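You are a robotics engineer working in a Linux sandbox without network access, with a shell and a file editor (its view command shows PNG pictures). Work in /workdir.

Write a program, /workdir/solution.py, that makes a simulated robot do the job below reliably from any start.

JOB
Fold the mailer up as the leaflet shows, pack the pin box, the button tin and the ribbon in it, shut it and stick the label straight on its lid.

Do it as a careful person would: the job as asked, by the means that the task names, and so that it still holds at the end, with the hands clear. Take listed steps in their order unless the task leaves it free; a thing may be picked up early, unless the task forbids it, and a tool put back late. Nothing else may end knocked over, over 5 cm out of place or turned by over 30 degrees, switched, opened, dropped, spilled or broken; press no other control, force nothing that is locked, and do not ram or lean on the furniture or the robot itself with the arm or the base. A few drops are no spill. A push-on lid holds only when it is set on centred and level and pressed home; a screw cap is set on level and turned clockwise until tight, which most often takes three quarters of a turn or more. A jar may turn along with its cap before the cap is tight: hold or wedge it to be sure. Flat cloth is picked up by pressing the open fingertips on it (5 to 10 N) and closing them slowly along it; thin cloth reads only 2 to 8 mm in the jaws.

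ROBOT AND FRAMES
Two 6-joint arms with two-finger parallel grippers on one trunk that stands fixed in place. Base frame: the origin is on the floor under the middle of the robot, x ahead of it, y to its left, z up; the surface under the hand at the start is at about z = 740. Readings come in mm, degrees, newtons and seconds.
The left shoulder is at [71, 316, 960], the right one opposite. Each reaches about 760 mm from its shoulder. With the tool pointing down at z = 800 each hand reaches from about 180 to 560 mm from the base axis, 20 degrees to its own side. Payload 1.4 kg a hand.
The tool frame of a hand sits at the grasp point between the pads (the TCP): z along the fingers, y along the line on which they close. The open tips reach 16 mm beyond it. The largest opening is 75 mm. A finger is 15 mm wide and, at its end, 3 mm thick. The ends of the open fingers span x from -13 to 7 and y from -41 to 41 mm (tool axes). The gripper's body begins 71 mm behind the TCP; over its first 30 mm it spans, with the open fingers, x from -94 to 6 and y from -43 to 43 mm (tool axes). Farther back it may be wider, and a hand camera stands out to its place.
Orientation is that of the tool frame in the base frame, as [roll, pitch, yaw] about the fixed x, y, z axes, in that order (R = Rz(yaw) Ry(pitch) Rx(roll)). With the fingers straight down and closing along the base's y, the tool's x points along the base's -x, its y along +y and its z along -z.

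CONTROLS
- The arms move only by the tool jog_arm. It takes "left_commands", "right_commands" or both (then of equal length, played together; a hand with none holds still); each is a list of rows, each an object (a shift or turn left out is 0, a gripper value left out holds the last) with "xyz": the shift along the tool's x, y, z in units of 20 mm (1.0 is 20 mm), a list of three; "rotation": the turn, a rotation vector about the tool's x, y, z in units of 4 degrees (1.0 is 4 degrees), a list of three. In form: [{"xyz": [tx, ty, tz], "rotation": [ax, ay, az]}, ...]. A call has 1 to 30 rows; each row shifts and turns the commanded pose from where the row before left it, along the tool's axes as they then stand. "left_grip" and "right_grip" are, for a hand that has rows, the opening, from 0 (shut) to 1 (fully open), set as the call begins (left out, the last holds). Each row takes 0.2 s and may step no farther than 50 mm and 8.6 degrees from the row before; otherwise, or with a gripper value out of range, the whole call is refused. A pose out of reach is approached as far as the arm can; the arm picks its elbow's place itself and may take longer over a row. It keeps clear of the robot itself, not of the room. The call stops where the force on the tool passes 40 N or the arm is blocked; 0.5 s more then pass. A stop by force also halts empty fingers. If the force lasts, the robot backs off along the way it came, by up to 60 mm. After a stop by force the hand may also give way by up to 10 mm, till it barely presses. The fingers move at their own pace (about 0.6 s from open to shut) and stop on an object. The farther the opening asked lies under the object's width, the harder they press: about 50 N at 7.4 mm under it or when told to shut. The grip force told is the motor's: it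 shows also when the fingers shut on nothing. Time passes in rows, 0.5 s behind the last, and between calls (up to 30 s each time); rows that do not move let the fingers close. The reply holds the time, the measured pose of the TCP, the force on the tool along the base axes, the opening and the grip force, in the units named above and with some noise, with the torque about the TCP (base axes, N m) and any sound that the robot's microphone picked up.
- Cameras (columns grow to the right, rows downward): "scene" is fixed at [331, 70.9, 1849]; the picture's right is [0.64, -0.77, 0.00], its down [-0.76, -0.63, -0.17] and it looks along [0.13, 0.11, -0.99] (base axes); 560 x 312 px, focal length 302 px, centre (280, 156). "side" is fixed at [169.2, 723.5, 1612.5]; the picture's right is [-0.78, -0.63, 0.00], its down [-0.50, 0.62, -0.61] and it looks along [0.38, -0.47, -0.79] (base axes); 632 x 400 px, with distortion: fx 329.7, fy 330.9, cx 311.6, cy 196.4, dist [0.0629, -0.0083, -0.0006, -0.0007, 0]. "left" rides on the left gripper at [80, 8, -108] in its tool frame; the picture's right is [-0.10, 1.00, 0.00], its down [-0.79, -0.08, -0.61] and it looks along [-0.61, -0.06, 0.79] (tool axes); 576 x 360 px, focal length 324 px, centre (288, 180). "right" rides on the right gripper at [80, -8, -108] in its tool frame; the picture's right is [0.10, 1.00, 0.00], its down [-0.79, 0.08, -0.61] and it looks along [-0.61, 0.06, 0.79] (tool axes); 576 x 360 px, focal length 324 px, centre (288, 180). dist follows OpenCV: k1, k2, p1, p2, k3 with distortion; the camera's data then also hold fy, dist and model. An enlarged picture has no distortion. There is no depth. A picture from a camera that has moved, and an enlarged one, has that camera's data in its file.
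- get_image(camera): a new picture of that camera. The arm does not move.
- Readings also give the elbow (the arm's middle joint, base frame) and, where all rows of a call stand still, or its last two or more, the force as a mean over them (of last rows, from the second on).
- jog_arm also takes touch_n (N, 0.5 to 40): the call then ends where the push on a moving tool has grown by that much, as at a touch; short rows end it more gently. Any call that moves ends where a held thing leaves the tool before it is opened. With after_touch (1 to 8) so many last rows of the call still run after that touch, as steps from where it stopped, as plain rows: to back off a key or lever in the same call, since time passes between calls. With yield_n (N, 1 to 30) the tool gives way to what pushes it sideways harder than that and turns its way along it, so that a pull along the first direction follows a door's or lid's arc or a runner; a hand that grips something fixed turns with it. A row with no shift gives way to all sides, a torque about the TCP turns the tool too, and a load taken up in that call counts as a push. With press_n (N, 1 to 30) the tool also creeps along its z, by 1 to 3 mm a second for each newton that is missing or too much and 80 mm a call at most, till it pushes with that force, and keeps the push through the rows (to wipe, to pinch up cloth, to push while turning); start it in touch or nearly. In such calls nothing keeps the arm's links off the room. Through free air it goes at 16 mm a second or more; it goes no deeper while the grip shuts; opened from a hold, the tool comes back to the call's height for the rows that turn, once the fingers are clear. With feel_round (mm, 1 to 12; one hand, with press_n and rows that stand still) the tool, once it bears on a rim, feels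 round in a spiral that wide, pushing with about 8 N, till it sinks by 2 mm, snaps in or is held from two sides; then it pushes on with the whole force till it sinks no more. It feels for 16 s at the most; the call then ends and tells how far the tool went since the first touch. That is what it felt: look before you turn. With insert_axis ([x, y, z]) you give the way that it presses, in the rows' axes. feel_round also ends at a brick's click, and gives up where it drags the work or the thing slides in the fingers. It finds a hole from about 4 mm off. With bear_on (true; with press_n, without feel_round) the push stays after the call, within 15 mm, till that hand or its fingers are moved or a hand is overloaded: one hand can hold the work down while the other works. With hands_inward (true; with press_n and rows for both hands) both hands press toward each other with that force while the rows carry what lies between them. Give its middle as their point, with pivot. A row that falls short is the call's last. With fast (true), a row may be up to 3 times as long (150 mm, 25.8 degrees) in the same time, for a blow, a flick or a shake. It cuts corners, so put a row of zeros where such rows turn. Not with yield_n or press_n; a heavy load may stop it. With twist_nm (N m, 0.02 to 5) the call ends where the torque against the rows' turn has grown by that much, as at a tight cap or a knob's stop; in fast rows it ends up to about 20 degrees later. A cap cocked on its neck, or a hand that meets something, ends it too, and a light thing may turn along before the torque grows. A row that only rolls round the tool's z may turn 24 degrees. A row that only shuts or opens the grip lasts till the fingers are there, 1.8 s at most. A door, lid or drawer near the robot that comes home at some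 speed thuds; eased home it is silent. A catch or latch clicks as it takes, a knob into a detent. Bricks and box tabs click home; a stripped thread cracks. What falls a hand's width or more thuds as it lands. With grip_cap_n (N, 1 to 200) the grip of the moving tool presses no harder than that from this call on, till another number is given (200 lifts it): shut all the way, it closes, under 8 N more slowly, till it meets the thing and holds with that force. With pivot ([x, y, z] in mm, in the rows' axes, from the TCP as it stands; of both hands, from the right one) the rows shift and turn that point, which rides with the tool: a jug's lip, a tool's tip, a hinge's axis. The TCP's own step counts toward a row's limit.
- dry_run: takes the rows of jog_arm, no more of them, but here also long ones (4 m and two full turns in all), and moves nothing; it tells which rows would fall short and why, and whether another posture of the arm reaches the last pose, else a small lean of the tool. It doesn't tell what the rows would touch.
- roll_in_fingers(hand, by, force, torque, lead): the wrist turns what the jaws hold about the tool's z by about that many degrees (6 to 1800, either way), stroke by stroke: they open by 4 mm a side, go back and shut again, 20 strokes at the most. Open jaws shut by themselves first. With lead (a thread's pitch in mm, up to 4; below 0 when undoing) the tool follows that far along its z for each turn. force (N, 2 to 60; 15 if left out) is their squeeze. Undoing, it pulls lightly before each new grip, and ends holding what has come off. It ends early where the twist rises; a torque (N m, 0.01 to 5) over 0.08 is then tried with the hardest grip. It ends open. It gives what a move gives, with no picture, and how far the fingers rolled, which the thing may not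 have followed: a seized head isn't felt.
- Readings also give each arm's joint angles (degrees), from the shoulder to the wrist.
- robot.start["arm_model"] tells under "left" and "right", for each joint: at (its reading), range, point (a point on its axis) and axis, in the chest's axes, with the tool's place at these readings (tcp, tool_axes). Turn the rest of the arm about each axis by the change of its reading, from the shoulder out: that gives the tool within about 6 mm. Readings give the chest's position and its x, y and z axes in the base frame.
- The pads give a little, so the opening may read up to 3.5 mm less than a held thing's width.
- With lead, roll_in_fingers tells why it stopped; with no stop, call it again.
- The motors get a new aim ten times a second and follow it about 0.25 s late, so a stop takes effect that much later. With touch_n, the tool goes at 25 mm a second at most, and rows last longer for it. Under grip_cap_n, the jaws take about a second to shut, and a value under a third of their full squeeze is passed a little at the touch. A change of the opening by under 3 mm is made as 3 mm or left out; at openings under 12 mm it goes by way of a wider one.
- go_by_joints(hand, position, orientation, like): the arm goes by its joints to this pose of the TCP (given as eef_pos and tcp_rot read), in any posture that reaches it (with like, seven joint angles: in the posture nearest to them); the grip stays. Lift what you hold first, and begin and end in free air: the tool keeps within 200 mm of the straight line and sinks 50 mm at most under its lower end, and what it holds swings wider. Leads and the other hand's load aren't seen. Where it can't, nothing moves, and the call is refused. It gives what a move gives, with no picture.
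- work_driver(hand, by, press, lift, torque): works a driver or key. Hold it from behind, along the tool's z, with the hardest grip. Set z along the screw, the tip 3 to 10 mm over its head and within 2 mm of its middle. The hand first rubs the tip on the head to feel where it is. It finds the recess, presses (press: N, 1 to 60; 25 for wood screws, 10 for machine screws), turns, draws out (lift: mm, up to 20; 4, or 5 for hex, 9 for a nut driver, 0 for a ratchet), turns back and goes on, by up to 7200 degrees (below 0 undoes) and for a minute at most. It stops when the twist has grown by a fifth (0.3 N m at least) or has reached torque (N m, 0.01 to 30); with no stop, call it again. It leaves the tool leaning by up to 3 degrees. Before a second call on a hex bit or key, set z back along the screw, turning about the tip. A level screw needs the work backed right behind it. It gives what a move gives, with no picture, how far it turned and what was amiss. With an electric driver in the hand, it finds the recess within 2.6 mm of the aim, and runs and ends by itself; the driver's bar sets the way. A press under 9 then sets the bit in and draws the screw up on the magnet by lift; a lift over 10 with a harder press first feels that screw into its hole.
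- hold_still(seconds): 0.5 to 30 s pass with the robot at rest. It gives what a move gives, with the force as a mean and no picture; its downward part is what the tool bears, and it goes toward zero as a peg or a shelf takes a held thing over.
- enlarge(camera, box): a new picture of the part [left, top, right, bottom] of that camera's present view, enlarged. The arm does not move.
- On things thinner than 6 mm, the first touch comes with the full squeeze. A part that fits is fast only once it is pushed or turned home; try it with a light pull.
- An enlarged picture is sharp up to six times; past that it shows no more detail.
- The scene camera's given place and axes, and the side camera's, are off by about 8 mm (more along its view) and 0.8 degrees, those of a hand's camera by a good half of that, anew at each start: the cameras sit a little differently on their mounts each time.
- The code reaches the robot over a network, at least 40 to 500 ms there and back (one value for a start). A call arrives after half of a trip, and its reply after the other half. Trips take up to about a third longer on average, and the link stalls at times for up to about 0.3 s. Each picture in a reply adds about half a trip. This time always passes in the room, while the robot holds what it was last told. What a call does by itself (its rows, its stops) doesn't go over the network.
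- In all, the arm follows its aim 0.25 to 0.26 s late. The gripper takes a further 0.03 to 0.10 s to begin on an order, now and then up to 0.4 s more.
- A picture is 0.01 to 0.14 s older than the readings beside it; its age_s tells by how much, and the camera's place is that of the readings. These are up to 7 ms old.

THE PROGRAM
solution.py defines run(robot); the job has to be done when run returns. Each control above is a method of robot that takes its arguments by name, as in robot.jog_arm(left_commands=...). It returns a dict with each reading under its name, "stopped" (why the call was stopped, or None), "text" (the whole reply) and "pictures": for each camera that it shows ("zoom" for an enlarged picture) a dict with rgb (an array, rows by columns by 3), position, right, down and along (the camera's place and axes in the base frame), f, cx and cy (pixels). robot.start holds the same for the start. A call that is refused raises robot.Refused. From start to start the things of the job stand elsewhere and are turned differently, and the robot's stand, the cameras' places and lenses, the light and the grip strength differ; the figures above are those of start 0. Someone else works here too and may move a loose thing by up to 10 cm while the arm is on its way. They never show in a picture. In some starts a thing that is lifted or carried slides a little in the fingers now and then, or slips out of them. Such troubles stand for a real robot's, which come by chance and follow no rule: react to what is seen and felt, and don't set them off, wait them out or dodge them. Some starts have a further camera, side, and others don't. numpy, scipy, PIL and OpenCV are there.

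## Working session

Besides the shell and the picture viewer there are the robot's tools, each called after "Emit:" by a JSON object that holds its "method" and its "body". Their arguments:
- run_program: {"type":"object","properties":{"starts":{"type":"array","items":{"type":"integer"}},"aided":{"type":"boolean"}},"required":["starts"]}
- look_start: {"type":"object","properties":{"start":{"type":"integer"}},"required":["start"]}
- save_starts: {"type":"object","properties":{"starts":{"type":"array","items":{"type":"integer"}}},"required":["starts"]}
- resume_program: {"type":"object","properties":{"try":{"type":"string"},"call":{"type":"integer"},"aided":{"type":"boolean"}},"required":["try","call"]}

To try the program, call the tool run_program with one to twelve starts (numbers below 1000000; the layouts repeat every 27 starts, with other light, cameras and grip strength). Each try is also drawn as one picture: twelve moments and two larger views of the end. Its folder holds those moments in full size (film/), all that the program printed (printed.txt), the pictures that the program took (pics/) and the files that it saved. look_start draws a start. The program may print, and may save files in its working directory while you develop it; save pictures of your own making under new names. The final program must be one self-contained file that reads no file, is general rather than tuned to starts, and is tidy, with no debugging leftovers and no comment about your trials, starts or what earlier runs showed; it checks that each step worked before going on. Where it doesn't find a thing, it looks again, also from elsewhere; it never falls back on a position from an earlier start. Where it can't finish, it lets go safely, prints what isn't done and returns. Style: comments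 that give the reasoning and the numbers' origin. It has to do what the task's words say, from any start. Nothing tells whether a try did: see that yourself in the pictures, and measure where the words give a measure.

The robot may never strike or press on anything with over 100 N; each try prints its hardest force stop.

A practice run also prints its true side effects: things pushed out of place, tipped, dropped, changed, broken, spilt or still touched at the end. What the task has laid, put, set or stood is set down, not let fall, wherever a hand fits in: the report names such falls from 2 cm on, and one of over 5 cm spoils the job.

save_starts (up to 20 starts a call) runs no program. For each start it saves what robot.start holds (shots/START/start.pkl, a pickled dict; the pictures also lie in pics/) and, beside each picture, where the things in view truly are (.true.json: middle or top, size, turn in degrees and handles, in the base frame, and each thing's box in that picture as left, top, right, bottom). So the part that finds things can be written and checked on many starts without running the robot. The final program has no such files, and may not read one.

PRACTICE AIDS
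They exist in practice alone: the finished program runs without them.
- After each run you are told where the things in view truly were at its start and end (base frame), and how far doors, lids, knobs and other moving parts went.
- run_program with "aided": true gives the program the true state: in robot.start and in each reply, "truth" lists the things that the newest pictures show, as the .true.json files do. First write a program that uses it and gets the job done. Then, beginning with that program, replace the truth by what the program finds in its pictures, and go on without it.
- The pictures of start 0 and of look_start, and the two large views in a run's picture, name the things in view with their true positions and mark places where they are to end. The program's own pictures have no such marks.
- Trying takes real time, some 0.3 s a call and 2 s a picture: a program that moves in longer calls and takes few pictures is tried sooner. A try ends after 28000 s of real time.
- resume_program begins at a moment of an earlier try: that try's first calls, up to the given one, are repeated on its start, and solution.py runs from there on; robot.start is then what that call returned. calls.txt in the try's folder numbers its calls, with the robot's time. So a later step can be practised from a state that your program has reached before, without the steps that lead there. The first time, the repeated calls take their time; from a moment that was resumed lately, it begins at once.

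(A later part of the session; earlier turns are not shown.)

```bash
    """The jaws around a thing whose foot is at this place, their tips 2 mm above what it stands on."""
    point = (2 + 6 * sin(abs(tilt))) * Z + (2 - 6 * sin(tilt)) * way(toward)
    R = turn(way(toward), roll)
    return Key(foot + R @ point + width / 2 * sin(abs(roll)) * Z, R @ lean(toward, tilt, toward), width)


def put_keys(key, out):
    return [key.moved(out), key.moved(0.6 * out), key.moved(0.12 * out), key] + [key.moved(t * out, width=key.width + 6) for t in (0, 0.5, 1)]


class Pack(Step):
    """Takes an item into the mailer. If it cannot be gripped as that needs, it is first set down nearer by and turned."""
    tries = 6

    def __init__(self, bench, name):
        super().__init__(bench, 'pack the ' + name)
        self.name, self.size, self.likely = name, ITEMS[name], {}

    def done(self):
        return self.name in self.bench.packed

    def look(self):
        super().look()
        find_items(self.bench, **self.likely)

    def picks(self, arms, tilts, turns):
        def make(turned, tilt):
            T = inv(self.bench.mailer.M) @ self.bench.things[self.name].T
            key = clasp(T[:3, 3], heading(T[:, 0]) + turned, tilt, self.size[turned % 180 == 0])
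            opened = key.moved(0, width=min(75, key.width + 24))
            return [opened.moved(45 * Z), opened, key, key.moved(45 * Z)]

        turns = range(0, 360, 15) if self.size[0] == self.size[1] else turns
        return variants(arms, make, [self.name, 'board'], side=1, turned=dict.fromkeys(turns, 0), tilt=tilts)

    def puts_in_mailer(self, arm):
        """Only a hand that leans over the front wall fits in. Near a side wall it leans away from that too, as the
        fingers thicken upward; the thing then lands on its edge and settles by 5 mm."""
        def make(u, v, tilt, roll):
            key = clasp(vec(u, v, CARD + self.size[2] * taken(u)), -90 - (u / 4 + roll) / 3, tilt, self.size[1], u / 4 + roll)
            return put_keys(key, 90 * unit(1.4 * Z - key.R[:, 2]))

        def taken(u):
            return any(abs(thing.T[0, 3] - u) < (thing.size[1] + self.size[1]) / 2 for thing in self.bench.packed.values())

        slots = {slot + off: abs(slot + off - SLOTS[self.name]) ** 0.5 / 2 + 12 * taken(slot + off)
                 for slot in SLOTS.values() for off in (0, -3, 3) if abs(slot + off) + self.size[1] / 2 < 74}
        return variants([arm], make, [self.name], side=1, u=slots, v=around(2, 5, 1, 1, 0.3), tilt=around(37, 4, 1, 1, 0.3), roll=around(0, 3, 1, 1))

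    def puts_on_table(self, pick):
        """To a free place between the thing and the mailer, and turned so that it can be taken as packing needs it."""
        bench, M = self.bench, self.bench.mailer.M
        start = apply(inv(M), bench.things[self.name].T[:3, 3]) * vec(1, 1, 0)
        taken = np.vstack([thing.points for other, thing in bench.things.items() if other != self.name] + [bench.mailer.points(PANELS)])
        spots = [t * start + (1 - t) * vec(np.sign(start[0]) * u, 0, 0) for t in (0.1, 0.3, 0.5) for u in (150, 200, 250, 320)]
        spots = {tuple(spot): 0 for spot in spots if np.linalg.norm((taken - apply(M, spot))[:, :2], axis=1).min() > 55}

        def make(spot, toward):
            return put_keys(clasp(vec(*spot), toward, pick.how['tilt'], pick.keys[2].width), 40 * Z)

        towards = around(-90, 20, 4, 4) if pick.how['turned'] % 180 == 0 else {-140: 0, -40: 0, -160: 1, -20: 1}
        return variants([pick.arm], make, [self.name], side=1, spot=spots, toward=towards)

    def attempt(self):
        def direct(arm):
            return bench.plan(self.picks([arm], around(37, 5, 2, 3, 1.5), (0, 180)))

        bench = self.bench
        # An arm that reaches far across the other's side has little strength and aim left.
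        across = bench.things[self.name].T[1, 3] / 60
        score, arm = best_of([(direct(arm)[0] + max(0, arm.side * across), arm) for arm in bench.body.arms])
        staged = NO_PLAN
        if score > 12:
            for first, pick in bench.ranked(self.picks(bench.body.arms, around(18, 6, 6, 6, 0.3), (0, 90, 180, 270)), {}, 3):
                staged = best_of([staged] + [(12 + first + second, pick, put) for second, put in bench.ranked(self.puts_on_table(pick), {})])
        if staged[0] < score:
            note('staged', *staged[1:]) #dev
            return self.do(*staged[1:])
        put, = make_room(bench, lambda supposed: supposed.plan(self.puts_in_mailer(arm)))
        self.do(*strokes_of(direct(arm)), put)

    def do(self, pick, put):
        bench, arm = self.bench, pick.arm
        bench.rest(bench.body.other(arm))
        bench.approach(pick)
        bench.body.settle(arm)
        T = bench.inspect(self.name, arm.name, bench.things[self.name].T, 10, 12)
        if T is None:
            raise Moved(f'the {self.name} was moved')
        bench.things[self.name] = Thing(T, self.size, 3)
        pick.revise()
        _, around_it, shut, up = pick.keys
        bench.poise(pick, around_it)
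        bench.go(pick, *[shut] * 7, squeeze=75, grip_cap_n=GENTLE)
        if abs(arm.width - shut.width + 1) > 4:
            raise Trouble(f'the jaws missed the {self.name}')
        bench.go(pick, up, squeeze=75)
        del bench.things[self.name]
        self.likely = {self.name: put.keys[3].placed(bench.mailer.M, 1)[0] @ inv(shut.placed(bench.mailer.M, 1)[0]) @ T}
        planned = bench.mailer
        try:
            bench.begin(put, load=1)
        except Trouble:
            # Back to where it came from, rather than let it fall.
            pick.keys = [key.moved(0, carried=inv(bench.mailer.M) @ planned.M) for key in put_keys(shut, 45 * Z)]
            bench.approach(pick, load=1)
            self.set_down(pick)
            raise
        self.set_down(put)

    def set_down(self, put):
        bench, keys = self.bench, put.keys
        for key in keys[1:3]:
            if put.arm.width < 8:
                raise Trouble(f'the {self.name} slipped out of the jaws')
            bench.poise(put, key, squeeze=75)
        bench.go(put, *[keys[3].moved(-2 * Z, push=-1.5 * Z)] * 2, mm=4, squeeze=75)
        peek(bench, f'down {keys[3].point}', put) #dev
        bench.go(put, *[keys[4].moved(-2 * Z, push=-1.5 * Z)] * 3, *keys[5:])
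E
python3 - <<'E'
import sys; sys.path.insert(0,'/workdir')
from ed import sub
sub('move','''    if here is NO_PLAN:
        raise Trouble('the hands have no room for it')
    note(f'{here[0]:.1f}', *here[1:]) #dev
    return here[1:]
''','''    return strokes_of(here)
''','''    def achieve(self):''','''    def look(self):
        self.bench.survey(self.loose, self.others)

    def achieve(self):''','''            self.bench.survey(self.loose, self.others)
        if not''','''            self.look()
        if not''')
sub('work','''class Bench:''','''def strokes_of(plan):
    if plan is NO_PLAN:
        raise Trouble('the hands have no room for it')
    note(f'{plan[0]:.1f}', *plan[1:]) #dev
    return plan[1:]


class Bench:''','def begin(self, stroke):','def begin(self, stroke, load=0):','''        self.approach(stroke)
        off, _''','''        self.approach(stroke, load)
        off, _''')
sub('see','''        if len(seen[arm]) < 4:
            return None
''','''        if len(seen[arm]) < 4:
            return M, [], np.inf
''','''to views {arm: pictures of the flat blank}."""''','''to views {arm: pictures of the flat blank}.

    Gives these and the misfit that is left, which is about 1 where all is well."""''')
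old=open('/workdir/src/lid.py').read()
def part(a,b): return old[old.index(a):old.index(b)]
open('/workdir/src/lid.py','w').write(old[:old.index('def lid_frame')]+'''class FoldWing(Step):
    """Shut fingers sweep a wing in. It has to stay within a few degrees of square, or it lands on the side wall or
    on the contents; its crease has no stop, so the last degrees are made in small steps."""
    NAME = 'right lid wing'

    def __init__(self, bench, arm):
        super().__init__(bench, f'fold the {arm.name} lid wing')
        self.arm, self.loose, self.most = arm, [on_side(self.NAME, arm.side)], 154

    def done(self):
        return self.bench.angle(self.NAME, self.arm.side) > 87 - self.made

    def plan(self, bench):
        lid = np.clip(bench.angle('lid'), 0, 20)
        held = bench.supposing(angles={'lid': lid})
        crease = Crease(held.mailer, self.NAME, self.arm.side, 157, depth=10)

        def make(first, last, tilt, roll):
            def at(deg, radius, share=0):
                toward = np.interp(deg, [0, self.most], [first, last])
                key = crease.key(deg, radius, lean(toward, tilt, toward + roll))
                return key.moved(0, push=share * key.push)
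            behind = at(crease.rest, 40).moved(-16 * crease.outward(crease.rest + 90))
            sweep = [at(deg, 41, 0.45) for deg in np.linspace(crease.rest, self.most - 6, 8)]
            home = [at(deg, radius).moved(0, angles={self.NAME: max(deg, 92)}) for deg, radius in ((125, 40), (95, 41), (65, 46))]
            return [behind.back(45), behind] + sweep + home + [home[-1].back(45)]

        strokes = variants([self.arm], make, [self.NAME], first=around(0, 10, 1, 1), last=around(-25, 10, 2, 1), tilt=around(60, 8, 2, 1), roll=around(0, 30, 3, 0))
        return held.plan_pair(strokes, lambda arm: by_lid(bench, arm, lid, 7))

    def do(self, stroke, holder):
        bench, keys, key = self.bench, stroke.keys, stroke.keys[9]
        with bench.gripped(holder):
            crease = Crease(bench.mailer, self.NAME, stroke.side, 157, depth=10)
            bench.approach(stroke)
            bench.poise(stroke, keys[1])
            bench.go(stroke, *keys[2:10], mm=10)
            self.most += 4
            for _ in range(9):
                bench.follow_holder()
                short = self.most - crease.polar(bench.fingertip(stroke), key.R)[0]
                peek(bench, f'est {self.most - short:.0f}', stroke) #dev
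                if short < 2:
                    break
                key = key.moved(0, push=key.push + np.clip(short / 12, 0.25, 0.8) * crease.outward(self.most + 80))
                bench.go(stroke, key, key)
            bench.body.wait(SETTING)
            bench.go(stroke, *keys[10:], mm=10)
            bench.expect({self.NAME: 93}, stroke.side)


'''+part('def on_side_wall(','def astride(')+'''class FoldFlap(Step):
    """The jaws turn the flap forward. The hand can go no lower than level, so the lid is bent back meanwhile."""
    loose = ('tuck flap', 'lid')

    def done(self):
        return self.bench.angle('tuck flap') > 62 - 3 * self.made

    def plan(self, bench):
        def make(u, slant, most):
            turned = [by_flap(u, 226, slant, -0.28 * deg, deg).moved(0, push=vec(0, 1, -2) * deg / 55) for deg in np.linspace(rest, most, 7)[1:]]
            first, last = by_flap(u, 226, slant, bench.angle('lid'), rest), by_flap(u, 226, slant, 0, stays(most))
            opened = [key.moved(0, width=30) for key in (first, last)]
            return [opened[0].back(55), opened[0], first] + turned + [last, opened[1], opened[1].back(50)]

        rest = bench.angle('tuck flap')
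        strokes = variants(bench.body.arms, make, ['tuck flap'], u=around(10, 15, 0, 2), slant=around(8, 12, 0, 3), most=around(116, 8, 2, 0, 3))
        return bench.plan_pair(strokes, on_side_wall)

    def do(self, stroke, holder):
        bench, keys = self.bench, stroke.keys
        with bench.pressed(holder):
            bench.approach(stroke)
            bench.poise(stroke, keys[1])
            bench.pinch(stroke, keys[2])
            bench.go(stroke, *keys[3:9], squeeze=CARD)
            bench.body.wait(SETTING)
            peek(bench, f'{keys[8].point}', stroke) #dev
            bench.go(stroke, keys[9], squeeze=CARD)
            bench.go(stroke, keys[10], *keys[10:])
            bench.expect(keys[-1].angles)


'''+part('def astride(','def tuck_in(')+'''class Shut(Step):
    """One finger brings the lid down while the other bends the flap in. The flap clears the front wall only when it is
    bent to 107 degrees, and reaches that wall with the lid at 57. A lid that is not tucked in springs up again."""
    others = [{'lid': lid, 'tuck flap': 72} for lid in (0, 25, 50)]

    def done(self):
        return self.bench.angle('lid') > 86

    def plan(self, bench):
        lid, flap = bench.angle('lid'), bench.angle('tuck flap')

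        def make(**how):
            above = astride(lid, flap, out=28, **how).moved(8 * Z, push=0 * Z, width=62)
            keys = [above.moved(vec(0, -25, 50)), above, astride(max(lid, 8), 82, out=32, **how).moved(0, width=62)]
            steps = (20, 88), (32, 90), (44, 92), (45, 102), (46, 112), (47, 122), (55, 122), (63, 122)
            keys += [astride(max(lid, deg), bent, **how) for deg, bent in steps]
            home = [on_lid(max(lid, deg), force=force, **how) for deg, force in ((70, 3), (80, 4), (90, 5), (90, 14))]
            return (keys if lid < 65 else [home[0].back(45), home[0].back(8)]) + home + [home[-1].moved(z * Z, push=0 * Z) for z in (0, 45)]

        strokes = variants(bench.body.arms, make, ['tuck flap', 'front wall', 'lid'], u=around(0, 20, 0, 2), pitch=around(30, 8, 2, 2))
        return bench.plan_pair(strokes, on_side_wall)

    def do(self, stroke, holder):
        bench, keys = self.bench, stroke.keys
        with bench.pressed(holder):
            bench.approach(stroke)
            bench.poise(stroke, keys[1])
            bench.go(stroke, keys[2], mm=8)
            if not bench.insist(stroke, *keys[3:-6], grip_cap_n=10):
                raise Trouble('the lid met something on its way down')
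            for key in keys[-6:]:
                bench.go(stroke, key, mm=8)
                peek(bench, f'{key.point} {key.push}', stroke, key.finger) #dev
            bench.expect({'lid': 90, 'tuck flap': 90})
''')
E
cat > src/label.py <<'E'


# ---------------------------------------------------------------------------------------------- the label

BITE = 13               # how far the jaws reach over the label's free end, of the 20 mm that overhang the feeder
DROOP = 4               # degrees by which it hangs below the line of the fingers


def by_label(F, y, z, dip, camera, width=0):
    """The fingers point along the label (its frame is F), dipping by dip; the arm does not reach it with level ones."""
    return Key(apply(F, (0, y, z)), F[:3, :3] @ turn(X, -dip) @ axes(Y, camera * X), width)


def on_label(arms, places, width, **ranges):
    """The fingertips press on the label at each of these places (v), lifting in between."""
    def make(toward, tilt, roll):
        R = lean(toward, tilt, toward + roll)
        downs = [Key((0, v, LID_TOP + 6 * sin(tilt)), R, width) for v in places]
        keys = [key for down in downs for key in (down.moved(7 * Z), down, down.moved(0, push=-12 * Z), down, down.moved(7 * Z))]
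        return [keys[0].back(45)] + keys + [keys[-1].back(45)]

    return variants(arms, make, ['lid'], **ranges)


class LayLabel(Step):
    """One hand peels the label off the feeder and lays it on the lid, far end first. The other pins it down there,
    or its glue would keep it on the finger."""
    tries = 3

    def __init__(self, bench, what):
        super().__init__(bench, what)
        self.laid = None                        # its pose in the mailer's frame

    def done(self):
        return self.laid is not None

    def look(self):
        super().look()
        M = self.bench.mailer.M
        T = self.bench.inspect('label', 'scene', M @ pose(LID_TOP * Z), 40)
        self.laid = None if T is None else inv(M) @ T

    def takes(self, T):
        def make(dip, camera, T=T):
            F = inv(self.bench.mailer.M) @ T
            opened = by_label(F, BITE - 40, 0, dip, camera, 30)
            return [opened.back(45), opened] + [by_label(F, BITE - 40 + y, z, dip, camera) for y, z in ((0, 0), (5, 25), (14, 50), (0, 90))]

        strokes = variants(self.bench.body.arms, make, ['feeder'], side=1, dip=around(30, 5, 0, 6), camera={1: 0, -1: 0.5})
        for stroke in strokes:
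            stroke.cost += max(0, stroke.arm.side * T[1, 3] / 40)
        return strokes

    @staticmethod
    def plan_laying(arm, camera, bench):
        def make(dip, slip=np.eye(4)):
            F, free = pose(LID_TOP * Z), 80 - BITE
            touch = vec(38 - free * cos(dip + DROOP), free * sin(dip + DROOP))
            keys = [by_label(F, *place, dip, camera) for place in (touch + (0, 40), touch + (0, 8), touch, (BITE - 38, 19), (BITE - 41, 6))]
            keys = [key.moved(key.R @ slip[:3, 3], R=key.R @ slip[:3, :3]) for key in keys]
            return keys + [keys[-1].moved(vec(0, v, z), width=10) for v, z in ((0, 3), (-45, 8), (-50, 45))]

        def helpers(other):
            return on_label([other], (25, 2), 0, toward=around(35, 15, 2, 1), tilt=around(38, 8, 1, 1), roll=around(-40, 20, 1, 1))

        return bench.plan_pair(variants([arm], make, ['lid', 'front wall', 'tuck flap'], side=1, dip=around(35, 5, 1, 4)), helpers)

    def attempt(self):
        bench = self.bench
        T = find_label(bench, bench.things['feeder'].T @ pose(-31 * Y))
        take, = strokes_of(bench.plan(self.takes(T)))
        lay, helper = make_room(bench, functools.partial(self.plan_laying, take.arm, take.how['camera']))
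        take.revise()
        self.lay(lay, helper, self.peel(take, T))

    def peel(self, take, T):
        """Gives the label's pose in the tool's frame."""
        bench, arm = self.bench, take.arm
        bench.rest(bench.body.other(arm))
        bench.approach(take)
        bench.body.settle(arm)
        T = bench.inspect('label', arm.name, T, 10, 10)
        if T is None:
            raise Moved('the label was moved')
        take.revise(T=T)
        _, around_it, shut, *peeling = take.keys
        bench.poise(take, around_it)
        bench.go(take, *[shut] * 4)
        bench.go(take, *peeling, mm=4)
        return inv(pose(0 * Z, axes(Y, take.how['camera'] * X))) @ pose(0 * Z, turn(X, -DROOP)) @ pose((40 - BITE) * Y)

    def lay(self, lay, helper, held):
        bench, arm = self.bench, lay.arm
        for _ in range(3):
            try:
                bench.begin(lay, load=40)
                break
            except Moved:
                continue
        bench.body.settle(arm)
        # Against the teal lid the label shows well, and with that how it really sits in the jaws.
        T = bench.inspect('label', 'scene', arm.now @ held, 14, 25)
        if T is None:
            raise Trouble('the label is not in the jaws')
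        lay.revise(slip=held @ inv(T) @ arm.now)
        bench.poise(lay, lay.keys[1])
        bench.go(lay, *lay.keys[2:5], mm=3)
        lpeek(bench, lay, 'down') #dev
        bench.approach(helper)
        bench.poise(helper, helper.keys[1])
        bench.go(helper, *helper.keys[2:9], mm=4)
        bench.go(lay, *[lay.keys[5]] * 3, lay.keys[6], mm=3)
        bench.go(lay, lay.keys[7])
        bench.go(helper, *helper.keys[9:], mm=8)


class PressLabel(LayLabel):
    """Two fingertips press the label down from end to end."""

    def done(self):
        return self.laid is not None and self.pressed and abs(wrap(heading(self.laid[:, 0]), 180)) < 8 and np.hypot(*self.laid[:2, 3]) < 15

    def attempt(self):
        bench, self.pressed = self.bench, False
        strokes = on_label(bench.body.arms, (34, 22, 10, -2, -14, -25, -33), 30, toward={-90: 0}, tilt=around(10, 8, 1, 2), roll={0: 0})
        stroke, = make_room(bench, lambda supposed: supposed.plan(map(copy.copy, strokes)))
        bench.begin(stroke)
        bench.poise(stroke, stroke.keys[1])
        bench.go(stroke, *stroke.keys[2:], mm=8)
        self.pressed = True
E
cat > src/main.py <<'E'


# ---------------------------------------------------------------------------------------------- the job

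def leaflet(bench):
    """The steps, in the leaflet's order."""
    left, right = bench.body.arms
    # The back wall comes first, or the lid's weight tips the blank over; and once more, as it has to stand by itself.
    # The inner walls' edges are lifted before the front wall is in the way.
    walls = [FoldWall(bench, 'back wall', 76, 66), *[LiftEdge(bench, SIDE_PANELS[2], -28, [side]) for side in (1, -1)],
             FoldWall(bench, 'front wall', 64, 54), FoldWall(bench, 'back wall', 86, 79)]
    ears = [FoldEar(bench, arm, name) for arm in (right, left) for name in ('right front ear', 'right back ear')]
    sides = [RaiseSide(bench, left), RaiseSide(bench, right), RollSide(bench, right), RollSide(bench, left)]
    lid = [FoldWing(bench, right), FoldWing(bench, left), FoldFlap(bench, 'fold the tuck flap'), Shut(bench, 'shut the lid')]
    label = [LayLabel(bench, 'lay the label on the lid'), PressLabel(bench, 'stick the label down straight')]
    return walls + ears + sides + [Pack(bench, name) for name in SLOTS] + lid + label


def run(robot):
    robot = Counting(robot) #dev
    bench = Bench(Body(robot))
    bench, first = begin_dev(bench, robot) #dev
    steps = leaflet(bench)
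    steps = steps[max(0, first):STOP] #dev
    try:
        get_ready(bench)
        while steps:
            checkpoint(bench, steps) #dev
            steps[0].achieve()
            steps.pop(0)
        checkpoint(bench, steps) #dev
        print('Done: the mailer is folded, packed, shut and labelled.')
    except (Trouble, robot.Refused) as trouble:
        print(f'Stopped: {trouble}.\nNot done:', ', '.join(dict.fromkeys(step.what for step in steps)))
        with contextlib.suppress(Trouble, robot.Refused):
            bench.back_off()
            bench.rest(*bench.body.arms)
E
python3 - <<'E'
import sys; sys.path.insert(0,'/workdir')
from ed import sub
sub('find',"'feeder': (120, 118, 75)}","'feeder': (120, 142, 75)}")
old=open('/workdir/src/dev.py').read()
def part(a,b): return old[old.index(a):old.index(b)]
open('/workdir/src/dev.py','w').write(old[:old.index('def snap(')]+part('def true_M(','def note(')+'''def why(s, **kw):
    for k, v in kw.items(): s.why[k] = min(v, s.why.get(k, 99))
def note(what, *strokes):
    for s in strokes: print('  *', what, s.arm.name, s.side, str(getattr(s, 'info', {k: np.round(v).astype(int).tolist() for k, v in s.how.items()})).replace('\\n', '').replace('.', '').replace('  ', '').replace("'", ''), ' '.join(f'{k}:{v:.0f}' for k, v in s.why.items() if v < 10))
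import time; T0 = time.time(); TRUTH = {}; CORR = np.eye(4); PEEK = True; STOP = None; RESUME = None
def announce(step): print(f'== {step.what} #{step.made} call {step.bench.body.robot.n} real {time.time() - T0:.0f} cpu {time.process_time():.0f}')
def angles_text(seen): return ' '.join(f"{v}={seen['mailer ' + k]['now']:.0f}" for k, v in SHORT.items() if 'mailer ' + k in seen and abs(seen['mailer ' + k]['now']) >= 1.5)
def peek(bench, tag, stroke=None, finger=0, at=(0, 30, 50), size=150):
    body, M = bench.body, bench.mailer.M; r = body.robot; s = ''
    if stroke: tag += f' tip {bench.fingertip(stroke, finger)} w {stroke.arm.width} f {M[:3, :3].T @ stroke.arm.felt * vec(stroke.side, 1, 1)}'
    if PEEK:
        cam = 'side' if 'side' in r.start['pictures'] else 'scene'
        pic = Picture(r.start['pictures'][cam]); p = apply(M, at)
        c = pic.pixels(p); s = size * pic.f / np.linalg.norm(p - pic.T[:3, 3]); k = pic.size[0] / pic.size[1]
        rep = r.enlarge(camera=cam, box=[int(v) for v in np.clip([c[0] - s * k, c[1] - s, c[0] + s * k, c[1] + s], 0, np.tile(pic.size, 2))])
        seen = {t['name']: t for t in rep.get('truth', [])}; s = angles_text(seen)
        if 'mailer' in seen:
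            m = seen['mailer']; e = inv(M) @ CORR @ true_M(seen); s += f" | M {e[0, 3]:.1f} {e[1, 3]:.1f} {heading(e[:, 0]):.1f}" + (f" tilt {m['tilt']}" if m['tilt'] else '')
    print(f'  [{r.n}] {tag}: {s}', body.heard[-40:])
def lpeek(bench, stroke, tag): peek(bench, tag, stroke, size=80)
'''+part('def true_things(','\nTRUTH = {}').replace("pose(43 * Y), (120, 118, 75)","pose(31 * Y), SIZES['feeder']")+'''def true_mailer(guess):
    return Mailer(CORR @ true_M(TRUTH), {**guess.angles, **{k: TRUTH['mailer ' + k]['now'] for k in SHORT if 'mailer ' + k in TRUTH}})
def compare(m, t):
    e = inv(t.M) @ m.M
    return f"err {e[0, 3]:.1f} {e[1, 3]:.1f} {heading(e[:, 0]):.1f} | " + ' '.join(f'{v}={m.angles[k]:.0f}' + (f'({t.angles[k]:.0f})' if abs(m.angles[k] - t.angles[k]) > 2.5 else '') for k, v in SHORT.items() if max(abs(m.angles[k]), abs(t.angles[k])) > 3)
def slim(p): return {k: v for k, v in p.__dict__.items() if k not in ('edges', 'evidence', 'logs')}
def surveyed(bench, guesses, loose, pics, share):
    t = true_mailer(bench.mailer) if 'mailer' in TRUTH else bench.mailer; n = bench.body.robot.n
    pickle.dump(dict(guess=(guesses[0].M, guesses[0].angles), others=[g.angles for g in guesses[1:]], true=(t.M, t.angles), found=(bench.mailer.M, bench.mailer.angles), loose=loose, pics=[slim(p) for p in pics]), open(f'v{n:04d}.pkl', 'wb'))
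    text = compare(bench.mailer, t)
    print(f'  <{n}> {share:.2f} at {bench.mailer.M[:2, 3].round()} {heading(bench.mailer.M[:, 0]):.0f}', text if len(pics) > 2 else text.split('|')[0])
    for k in [k for k in TRUTH if k.startswith('mailer ')]: del TRUTH[k]
def inspected(bench, name, camera, outline, x, score):
    T, t, e = outline.placed(x), TRUTH.get('parts board' if name == 'board' else name), ''
    if t: e = f"err {(T[:3, 3] - apply(CORR, t['centre']))[:2]} {wrap(heading(T[:, 0]) - t['yaw'] - heading(CORR[:, 0]), 180) * (not outline.round):.1f}"
    pickle.dump(dict(name=name, F=outline.F, x=x, pic=slim(outline.pic), true=t and apply(CORR, t['centre'])), open(f'i{bench.body.robot.n:04d}.pkl', 'wb'))
    print(f'  ({bench.body.robot.n}) {name} {camera} {score:.2f} at {T[:3, 3].round()} by {x}', e)
def calibrated(bench, pic, m):
    global CORR
    if 'mailer' in TRUTH: CORR = bench.mailer.M @ inv(true_M(TRUTH))
    print('scene', round(RIM.agreement(bench.mailer, [bench.body.overhead], [pic], 2) / len(pic.edges[0]), 2), (inv(pic.T) @ bench.body.overhead)[:3, 3], 'corr', apply(CORR, bench.mailer.M[:3, 3]) - bench.mailer.M[:3, 3], round(heading(CORR[:, 0]), 2))
def checkpoint(bench, steps):
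    k = len(leaflet(bench)[:STOP]) - len(steps); f = lambda d: {n: (t.T, t.size, t.berth) for n, t in d.items()}
    save(bench.body, f'k{k:02d}', k=k, M=bench.mailer.M, angles=bench.mailer.angles, things=f(bench.things), packed=f(bench.packed), table=bench.table, corr=CORR)
def begin_dev(bench, robot):
    global CORR, get_ready
    if not RESUME: return bench, 0
    body, d = load(robot.r, '/workdir/runs/' + RESUME); bench = Bench(body); bench.ground = TABLE
    bench.mailer, bench.table, CORR = Mailer(d['M'], d['angles']), d['table'], d['corr']
    bench.things, bench.packed = ({n: Thing(*v) for n, v in d[k].items()} for k in ('things', 'packed'))
    get_ready = lambda bench: None
    return bench, d['k']
''')
sub('dev',"    print('SAVED', tag, 'call', r.n)","    print('SAVED', tag, 'call', r.n)")
sub('main','''    bench = Bench(Body(robot))
    bench, first = begin_dev(bench, robot) #dev
''','''    robot.start = pickle.load(open('/workdir/runs/' + RESUME, 'rb'))['start'] if RESUME else robot.start #dev
    bench = Bench(Body(robot))
    bench, first = begin_dev(bench, robot) #dev
''')
E
mv src/mot0.py src/old_lift.py old/
echo 'cd /workdir; cat src/base.py src/arm.py src/shape.py src/see.py src/box.py src/fit.py src/find.py src/plan.py src/work.py src/cal.py src/move.py src/fold.py src/pack.py src/lid.py src/label.py src/main.py > /tmp/all.py; if [ "$1" = final ]; then grep -v "#dev$" /tmp/all.py > solution.py; else cat /tmp/all.py src/dev.py exp.py > solution.py; fi; python3 -m py_compile solution.py' > b.sh
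echo "STOP = 0" > exp.py; sh b.sh
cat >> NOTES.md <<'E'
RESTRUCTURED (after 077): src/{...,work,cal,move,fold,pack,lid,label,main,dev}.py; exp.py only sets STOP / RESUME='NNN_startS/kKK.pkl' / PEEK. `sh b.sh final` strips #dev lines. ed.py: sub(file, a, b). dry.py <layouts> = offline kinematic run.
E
cat > dry.py <<'E'
import sys,io,contextlib,os,time,pickle,multiprocessing as mp
os.environ['OMP_NUM_THREADS']='1'
exec(compile(open('/workdir/solution.py').read(),'solution.py','exec'))
os.makedirs('/tmp/dry',exist_ok=True); os.chdir('/tmp/dry')
LAY=pickle.load(open('/workdir/lay.pkl','rb')); rng=np.random.default_rng(int(os.environ.get('SEED',0)))
class Fake:
    class Refused(Exception): pass
    def __init__(s,i): s.start=pickle.load(open(f'/workdir/shots/{i}/start.pkl','rb')); s.i=i; s.rows=0; s.hold=2.3
    def rep(s):
        r={'stopped':None,'text':'heard click','time':0}
        for a in s.bench.body.arms:
            T=a.chain.fk(a.aim_q);a.wanted=a.aim_q;n=a.name
            r.update({n+'_eef_pos':T[:3,3],n+'_tcp_rot':Rot.from_matrix(T[:3,:3]).as_euler('xyz',degrees=True),n+'_joint angles':np.insert(a.aim_q,2,0),n+'_force':np.zeros(3),n+'_width':max(s.hold,a.grip*75)})
        return r
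    def jog_arm(s,**k):
        s.rows+=len(k.get('left_commands') or k['right_commands'])+3
        if 'grip_cap_n' in k: s.hold=s.w if k['grip_cap_n']==GENTLE else 2.3
        return s.rep()
    def hold_still(s,**k): return s.rep()
class Counting(Counting):
    def __getattr__(s,k): s.n+=1; return getattr(s.r,k)
def get_ready(b):
    f=b.body.robot.r; f.bench=b; M,b.table,foot=LAY[f.i]; b.mailer=Mailer(M); b.things=things_of(f.i)
    b.things['leaflet']=Thing(foot@pose(10*Y,turn(X,-25)),(520,10,330),16)
    b.rest(*b.body.arms)
    if os.environ.get('CAL'):
        for arm in b.body.arms:
            for q in view_postures(b,arm): b.travel(arm,q,75)
            b.rest(arm)
        list(b.viewpoints())
    b.ground=TABLE
def see(b,cams,loose=(),others=()):
    if 'lid' in loose and 'back wall' in loose:
        b.mailer=Mailer(b.mailer.M@pose(np.r_[rng.normal(size=2)*8,0],turn(Z,rng.normal()*5)),b.mailer.angles)
    if len(cams)>2: print('  <>',b.mailer.M[:2,3].round(),round(heading(b.mailer.M[:,0])),compare(b.mailer,b.mailer).split('|')[1][:50])
    return 0,1
Bench.see=see
_go=Bench.go
def go(b,s,*keys,**k): b.body.robot.r.w=keys[0].width-1; return _go(b,s,*keys,**k)
Bench.go=go
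Bench.inspect=lambda b,name,cam,T,*a: T
def find_label(b,likely): return b.standing('label',likely)
def peek(*a,**k): pass
lpeek=checkpoint=peek; RESUME=None; STOP=int(os.environ['STOP']) if 'STOP' in os.environ else None
def one(i):
    out=io.StringIO(); t0=time.time(); f=Fake(i)
    with contextlib.redirect_stdout(out):
        try: run(f)
        except Exception: import traceback; print('Stopped',traceback.format_exc())
    s=out.getvalue(); open(f'/tmp/dry/{i}.txt','w').write(s)
    sc=[float(x) for x in re.findall(r'\* ([\d.]+) ',s)]
    return f"{i}: {time.time()-t0:.0f}s calls {f.bench.body.robot.n} sim {f.rows/5:.0f}s moves {s.count('* move')} tries {s.count('== ')} troubles {s.count('TROUBLE')} staged {s.count('staged')//2} "+' '.join(l[:140] for l in s.splitlines() if l.startswith('Stopped'))
if __name__=='__main__':
    ids=[int(a) for a in sys.argv[1:]] or range(27)
    for r in mp.Pool(2).imap_unordered(one,ids): print(r,flush=True)
E
CAL=1 timeout 550 python3 dry.py 2 20; cat /tmp/dry/2.txt | cut -c1-170 | head -120
```

```text
2: 62s calls 455 sim 1127s moves 4 tries 25 troubles 0 staged 0 
20: 86s calls 299 sim 763s moves 10 tries 18 troubles 4 staged 0 Stopped: could not raise the right side (the hands have no room for it).
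== lift the right back ear #0 call 31 real 4 cpu 4
  * 3.7 right -1 {deg: 60, tilt: 16} 
  <> [342.  -5.] -86  lbe=20
== fold up the back wall #0 call 42 real 5 cpu 5
  * 23.9 left -1 (24, 1, array([[ 6, 83], [32, 32]])) table:4 things:8 card:3
  <> [341.  -6.] -83  B=46 lbe=25
== fold up the back wall #1 call 52 real 8 cpu 8
  here 7.9 free 2.8 best 2.6 after 0
  * move [395. -80.] -105 x1.0 left 1 {u: -124, toward: 180, tilt: 0} 
  <> [387. -69.] -102  B=46 lbe=25
  * 2.6 right 1 (48, -1, array([[ 46, 160], [ 12, -51]])) table:6 things:6
  <> [383. -69.] -100  B=90 rbe=-9 lbe=25
== lift the right inner wall #0 call 71 real 20 cpu 20
  here inf free 6.3 best 6.3 after 0
  * move [425. -40.] -90 x1.0 right 1 {u: 124, toward: 180, tilt: -15} 
  <> [419. -44.] -91  B=90 rbe=-9 lbe=25
  * 8.4 right 1 {deg: 50, tilt: 24} aimtrunk:5
  <> [419. -44.] -91  B=90 rbe=-9 lbe=25 RI=20
== lift the left inner wall #0 call 89 real 23 cpu 23
  * 6.3 left -1 {deg: 50, tilt: 24} 
  <> [419. -44.] -91  B=90 rbe=-9 lbe=25 RI=20 LI=20
== lift the right front ear #0 call 99 real 24 cpu 23
  * 4.5 right -1 {deg: 60, tilt: 8} aimtrunk:2
  <> [419. -44.] -91  B=90 lfe=20 rbe=-9 lbe=25 RI=20 LI=20
== fold up the front wall #0 call 109 real 25 cpu 25
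  * 33.2 left -1 (16, -1, array([[ 0, 44], [32, 53]])) card:1
  <> [426. -55.] -95  F=22 B=90 lfe=39 rbe=-9 lbe=25 RI=20 LI=20
== fold up the front wall #1 call 119 real 29 cpu 28
  * 10.8 left -1 (56, -1, array([[ 22, 125], [ 39,-9]])) reach:9 card:5 aimtrunk:5 aim:10
  <> [422. -44.] -95  F=73 B=90 lfe=39 rbe=-9 lbe=25 RI=20 LI=20
== fold in the right front ear #0 call 129 real 35 cpu 35
  * 8.9 right 1 {toward: -13, tilt: 56} card:-1
  * 8.9 left -1 {u: 45, tilt: 42} 
  <> [422. -44.] -95  F=73 B=90 rfe=85 lfe=39 rbe=-9 lbe=25 RI=20 LI=20
== fold in the right back ear #0 call 146 real 36 cpu 36
  here inf free 7.9 best 12.2 after 4
  * move [395. -40.] -105 x1.0 left -1 {u: 55, tilt: 34} 
  <> [395. -40.] -105  F=73 B=90 rfe=85 lfe=39 rbe=-9 lbe=25 RI=20 LI=20
  * 12.1 right 1 {toward: -28, tilt: 56} card:-1
  * 12.1 left -1 {u: 55, slant: 35} reach:2
  <> [395. -40.] -105  F=73 B=90 rfe=85 lfe=39 rbe=85 lbe=25 RI=20 LI=20
== fold in the left front ear #0 call 173 real 41 cpu 41
  * 9.4 left -1 {toward: -21, tilt: 50} card:-0
  * 9.4 right 1 {u: 45, tilt: 42} 
  <> [395. -40.] -105  F=73 B=90 rfe=85 lfe=85 rbe=85 lbe=25 RI=20 LI=20
== fold in the left back ear #0 call 190 real 42 cpu 42
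  * 7.9 left -1 {toward: -28, tilt: 56} card:-1
  * 7.9 right 1 {u: 55, slant: 25} 
  <> [395. -40.] -105  F=73 B=90 rfe=85 lfe=85 rbe=85 lbe=85 RI=20 LI=20
== raise the left side #0 call 207 real 43 cpu 43
  * 4.8 left -1 {toward: 0, tilt: 55, roll: -90} reach:6 card:0
  * 4.8 right 1 {u: 45, tilt: 42} 
  <> [395. -40.] -105  F=73 B=90 rfe=85 lfe=85 rbe=85 lbe=85 LO=50 RI=20
== raise the right side #0 call 224 real 45 cpu 44
  * 6.5 right 1 {toward: 0, tilt: 55, roll: -90} card:0
  * 6.5 left -1 {u: 55, tilt: 34} card:8
  <> [394. -40.] -105  F=73 B=90 rfe=85 lfe=85 rbe=85 lbe=85 RO=50 LO=50
== roll the right inner wall over #0 call 241 real 46 cpu 46
  here 16.3 free 5.8 best 5.7 after 0
  * move [425. -40.] -90 x1.0 right 1 {u: 55, tilt: 34} card:8
  <> [425. -40.] -90  F=73 B=90 rfe=85 lfe=85 rbe=85 lbe=85 RO=50 LO=50
  * 5.7 right 1 {pitch: 42, v: 15} card:3 touched:5
  * 5.7 left -1 {u: 55, tilt: 34} card:8
  <> [425. -40.] -90  F=90 B=90 rfe=90 lfe=85 rbe=90 lbe=85 RO=90 LO=50
== roll the left inner wall over #0 call 273 real 50 cpu 49
  * 4.7 left -1 {pitch: 42, v: 15} card:3 touched:4
  * 4.7 right 1 {u: 45, tilt: 42} card:8
  <> [425. -40.] -90  F=90 B=90 rfe=90 lfe=90 rbe=90 lbe=90 RO=90 LO=90
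== pack the pin box #0 call 295 real 51 cpu 51
  * 3.3 left 1 {u: 54, v: -3, tilt: 33, roll: 0} card:3
  * 0.0 left 1 {turned: 0, tilt: 37} 
  <> [425. -40.] -90  F=90 B=90 rfe=90 lfe=90 rbe=90 lbe=90 RO=90 LO=90
== pack the button tin #0 call 307 real 52 cpu 52
  * 3.3 left 1 {u: -51, v: 2, tilt: 37, roll: 0} card:2
  * 0.0 left 1 {turned: 0, tilt: 37} 
  <> [425. -40.] -90  F=90 B=90 rfe=90 lfe=90 rbe=90 lbe=90 RO=90 LO=90
== pack the ribbon #0 call 320 real 55 cpu 54
  * 7.6 left 1 {u: 4, v: 2, tilt: 37, roll: 0} things:-2 card:3
  * 0.0 left 1 {turned: 0, tilt: 37} 
  <> [425. -40.] -90  F=90 B=90 rfe=90 lfe=90 rbe=90 lbe=90 RO=90 LO=90
== fold the right lid wing #0 call 332 real 57 cpu 56
  * 1.1 right 1 {first: -10, last: -25, tilt: 60, roll: 0} 
  * 1.1 left -1 {u: 55, slant: 25} reach:10
  <> [425. -40.] -90  F=90 B=90 rfe=90 lfe=90 rbe=90 lbe=90 RO=90 LO=90
== fold the left lid wing #0 call 358 real 58 cpu 57
  * 0.0 left -1 {first: 0, last: -25, tilt: 60, roll: 0} 
  * 0.0 right 1 {u: 55, slant: 25} 
  <> [425. -40.] -90  F=90 B=90 rfe=90 lfe=90 rbe=90 lbe=90 RO=90 LO=90
== fold the tuck flap #0 call 384 real 58 cpu 58
  * 2.5 left -1 {u: 10, slant: 32, most: 116} 
  * 2.5 right 1 {v: -20, toward: 0, tilt: 45} 
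  <> [425. -40.] -90  F=90 B=90 T=67 rfe=90 lfe=90 rbe=90 lbe=90 RO=90 
== shut the lid #0 call 401 real 60 cpu 59
  * 1.0 right 1 {u: 0, pitch: 38} 
  * 1.0 left -1 {v: -20, toward: 0, tilt: 45} 
  <> [425. -40.] -90  F=90 B=90 LID=90 T=90 rfe=90 lfe=90 rbe=90 lbe=90
== lay the label on the lid #0 call 428 real 60 cpu 60
  * 0.0 right 1 {dip: 30, camera: 1} 
  * 2.0 right 1 {dip: 35} 
  * 2.0 left -1 {toward: 20, tilt: 46, roll: -40} 
  <> [425. -40.] -90  F=90 B=90 LID=90 T=90 rfe=90 lfe=90 rbe=90 lbe=90
== stick the label down straight #0 call 447 real 61 cpu 61
  * 1.8 right 1 {toward: -90, tilt: 10, roll: 0} card:5
  <> [425. -40.] -90  F=90 B=90 LID=90 T=90 rfe=90 lfe=90 rbe=90 lbe=90
Done: the mailer is folded, packed, shut and labelled.
```

```bash
cd /workdir && (CAL=1 timeout 3000 python3 dry.py > /tmp/dry_all.txt 2>&1 &) ; sleep 2
```

```text
(no output)
```

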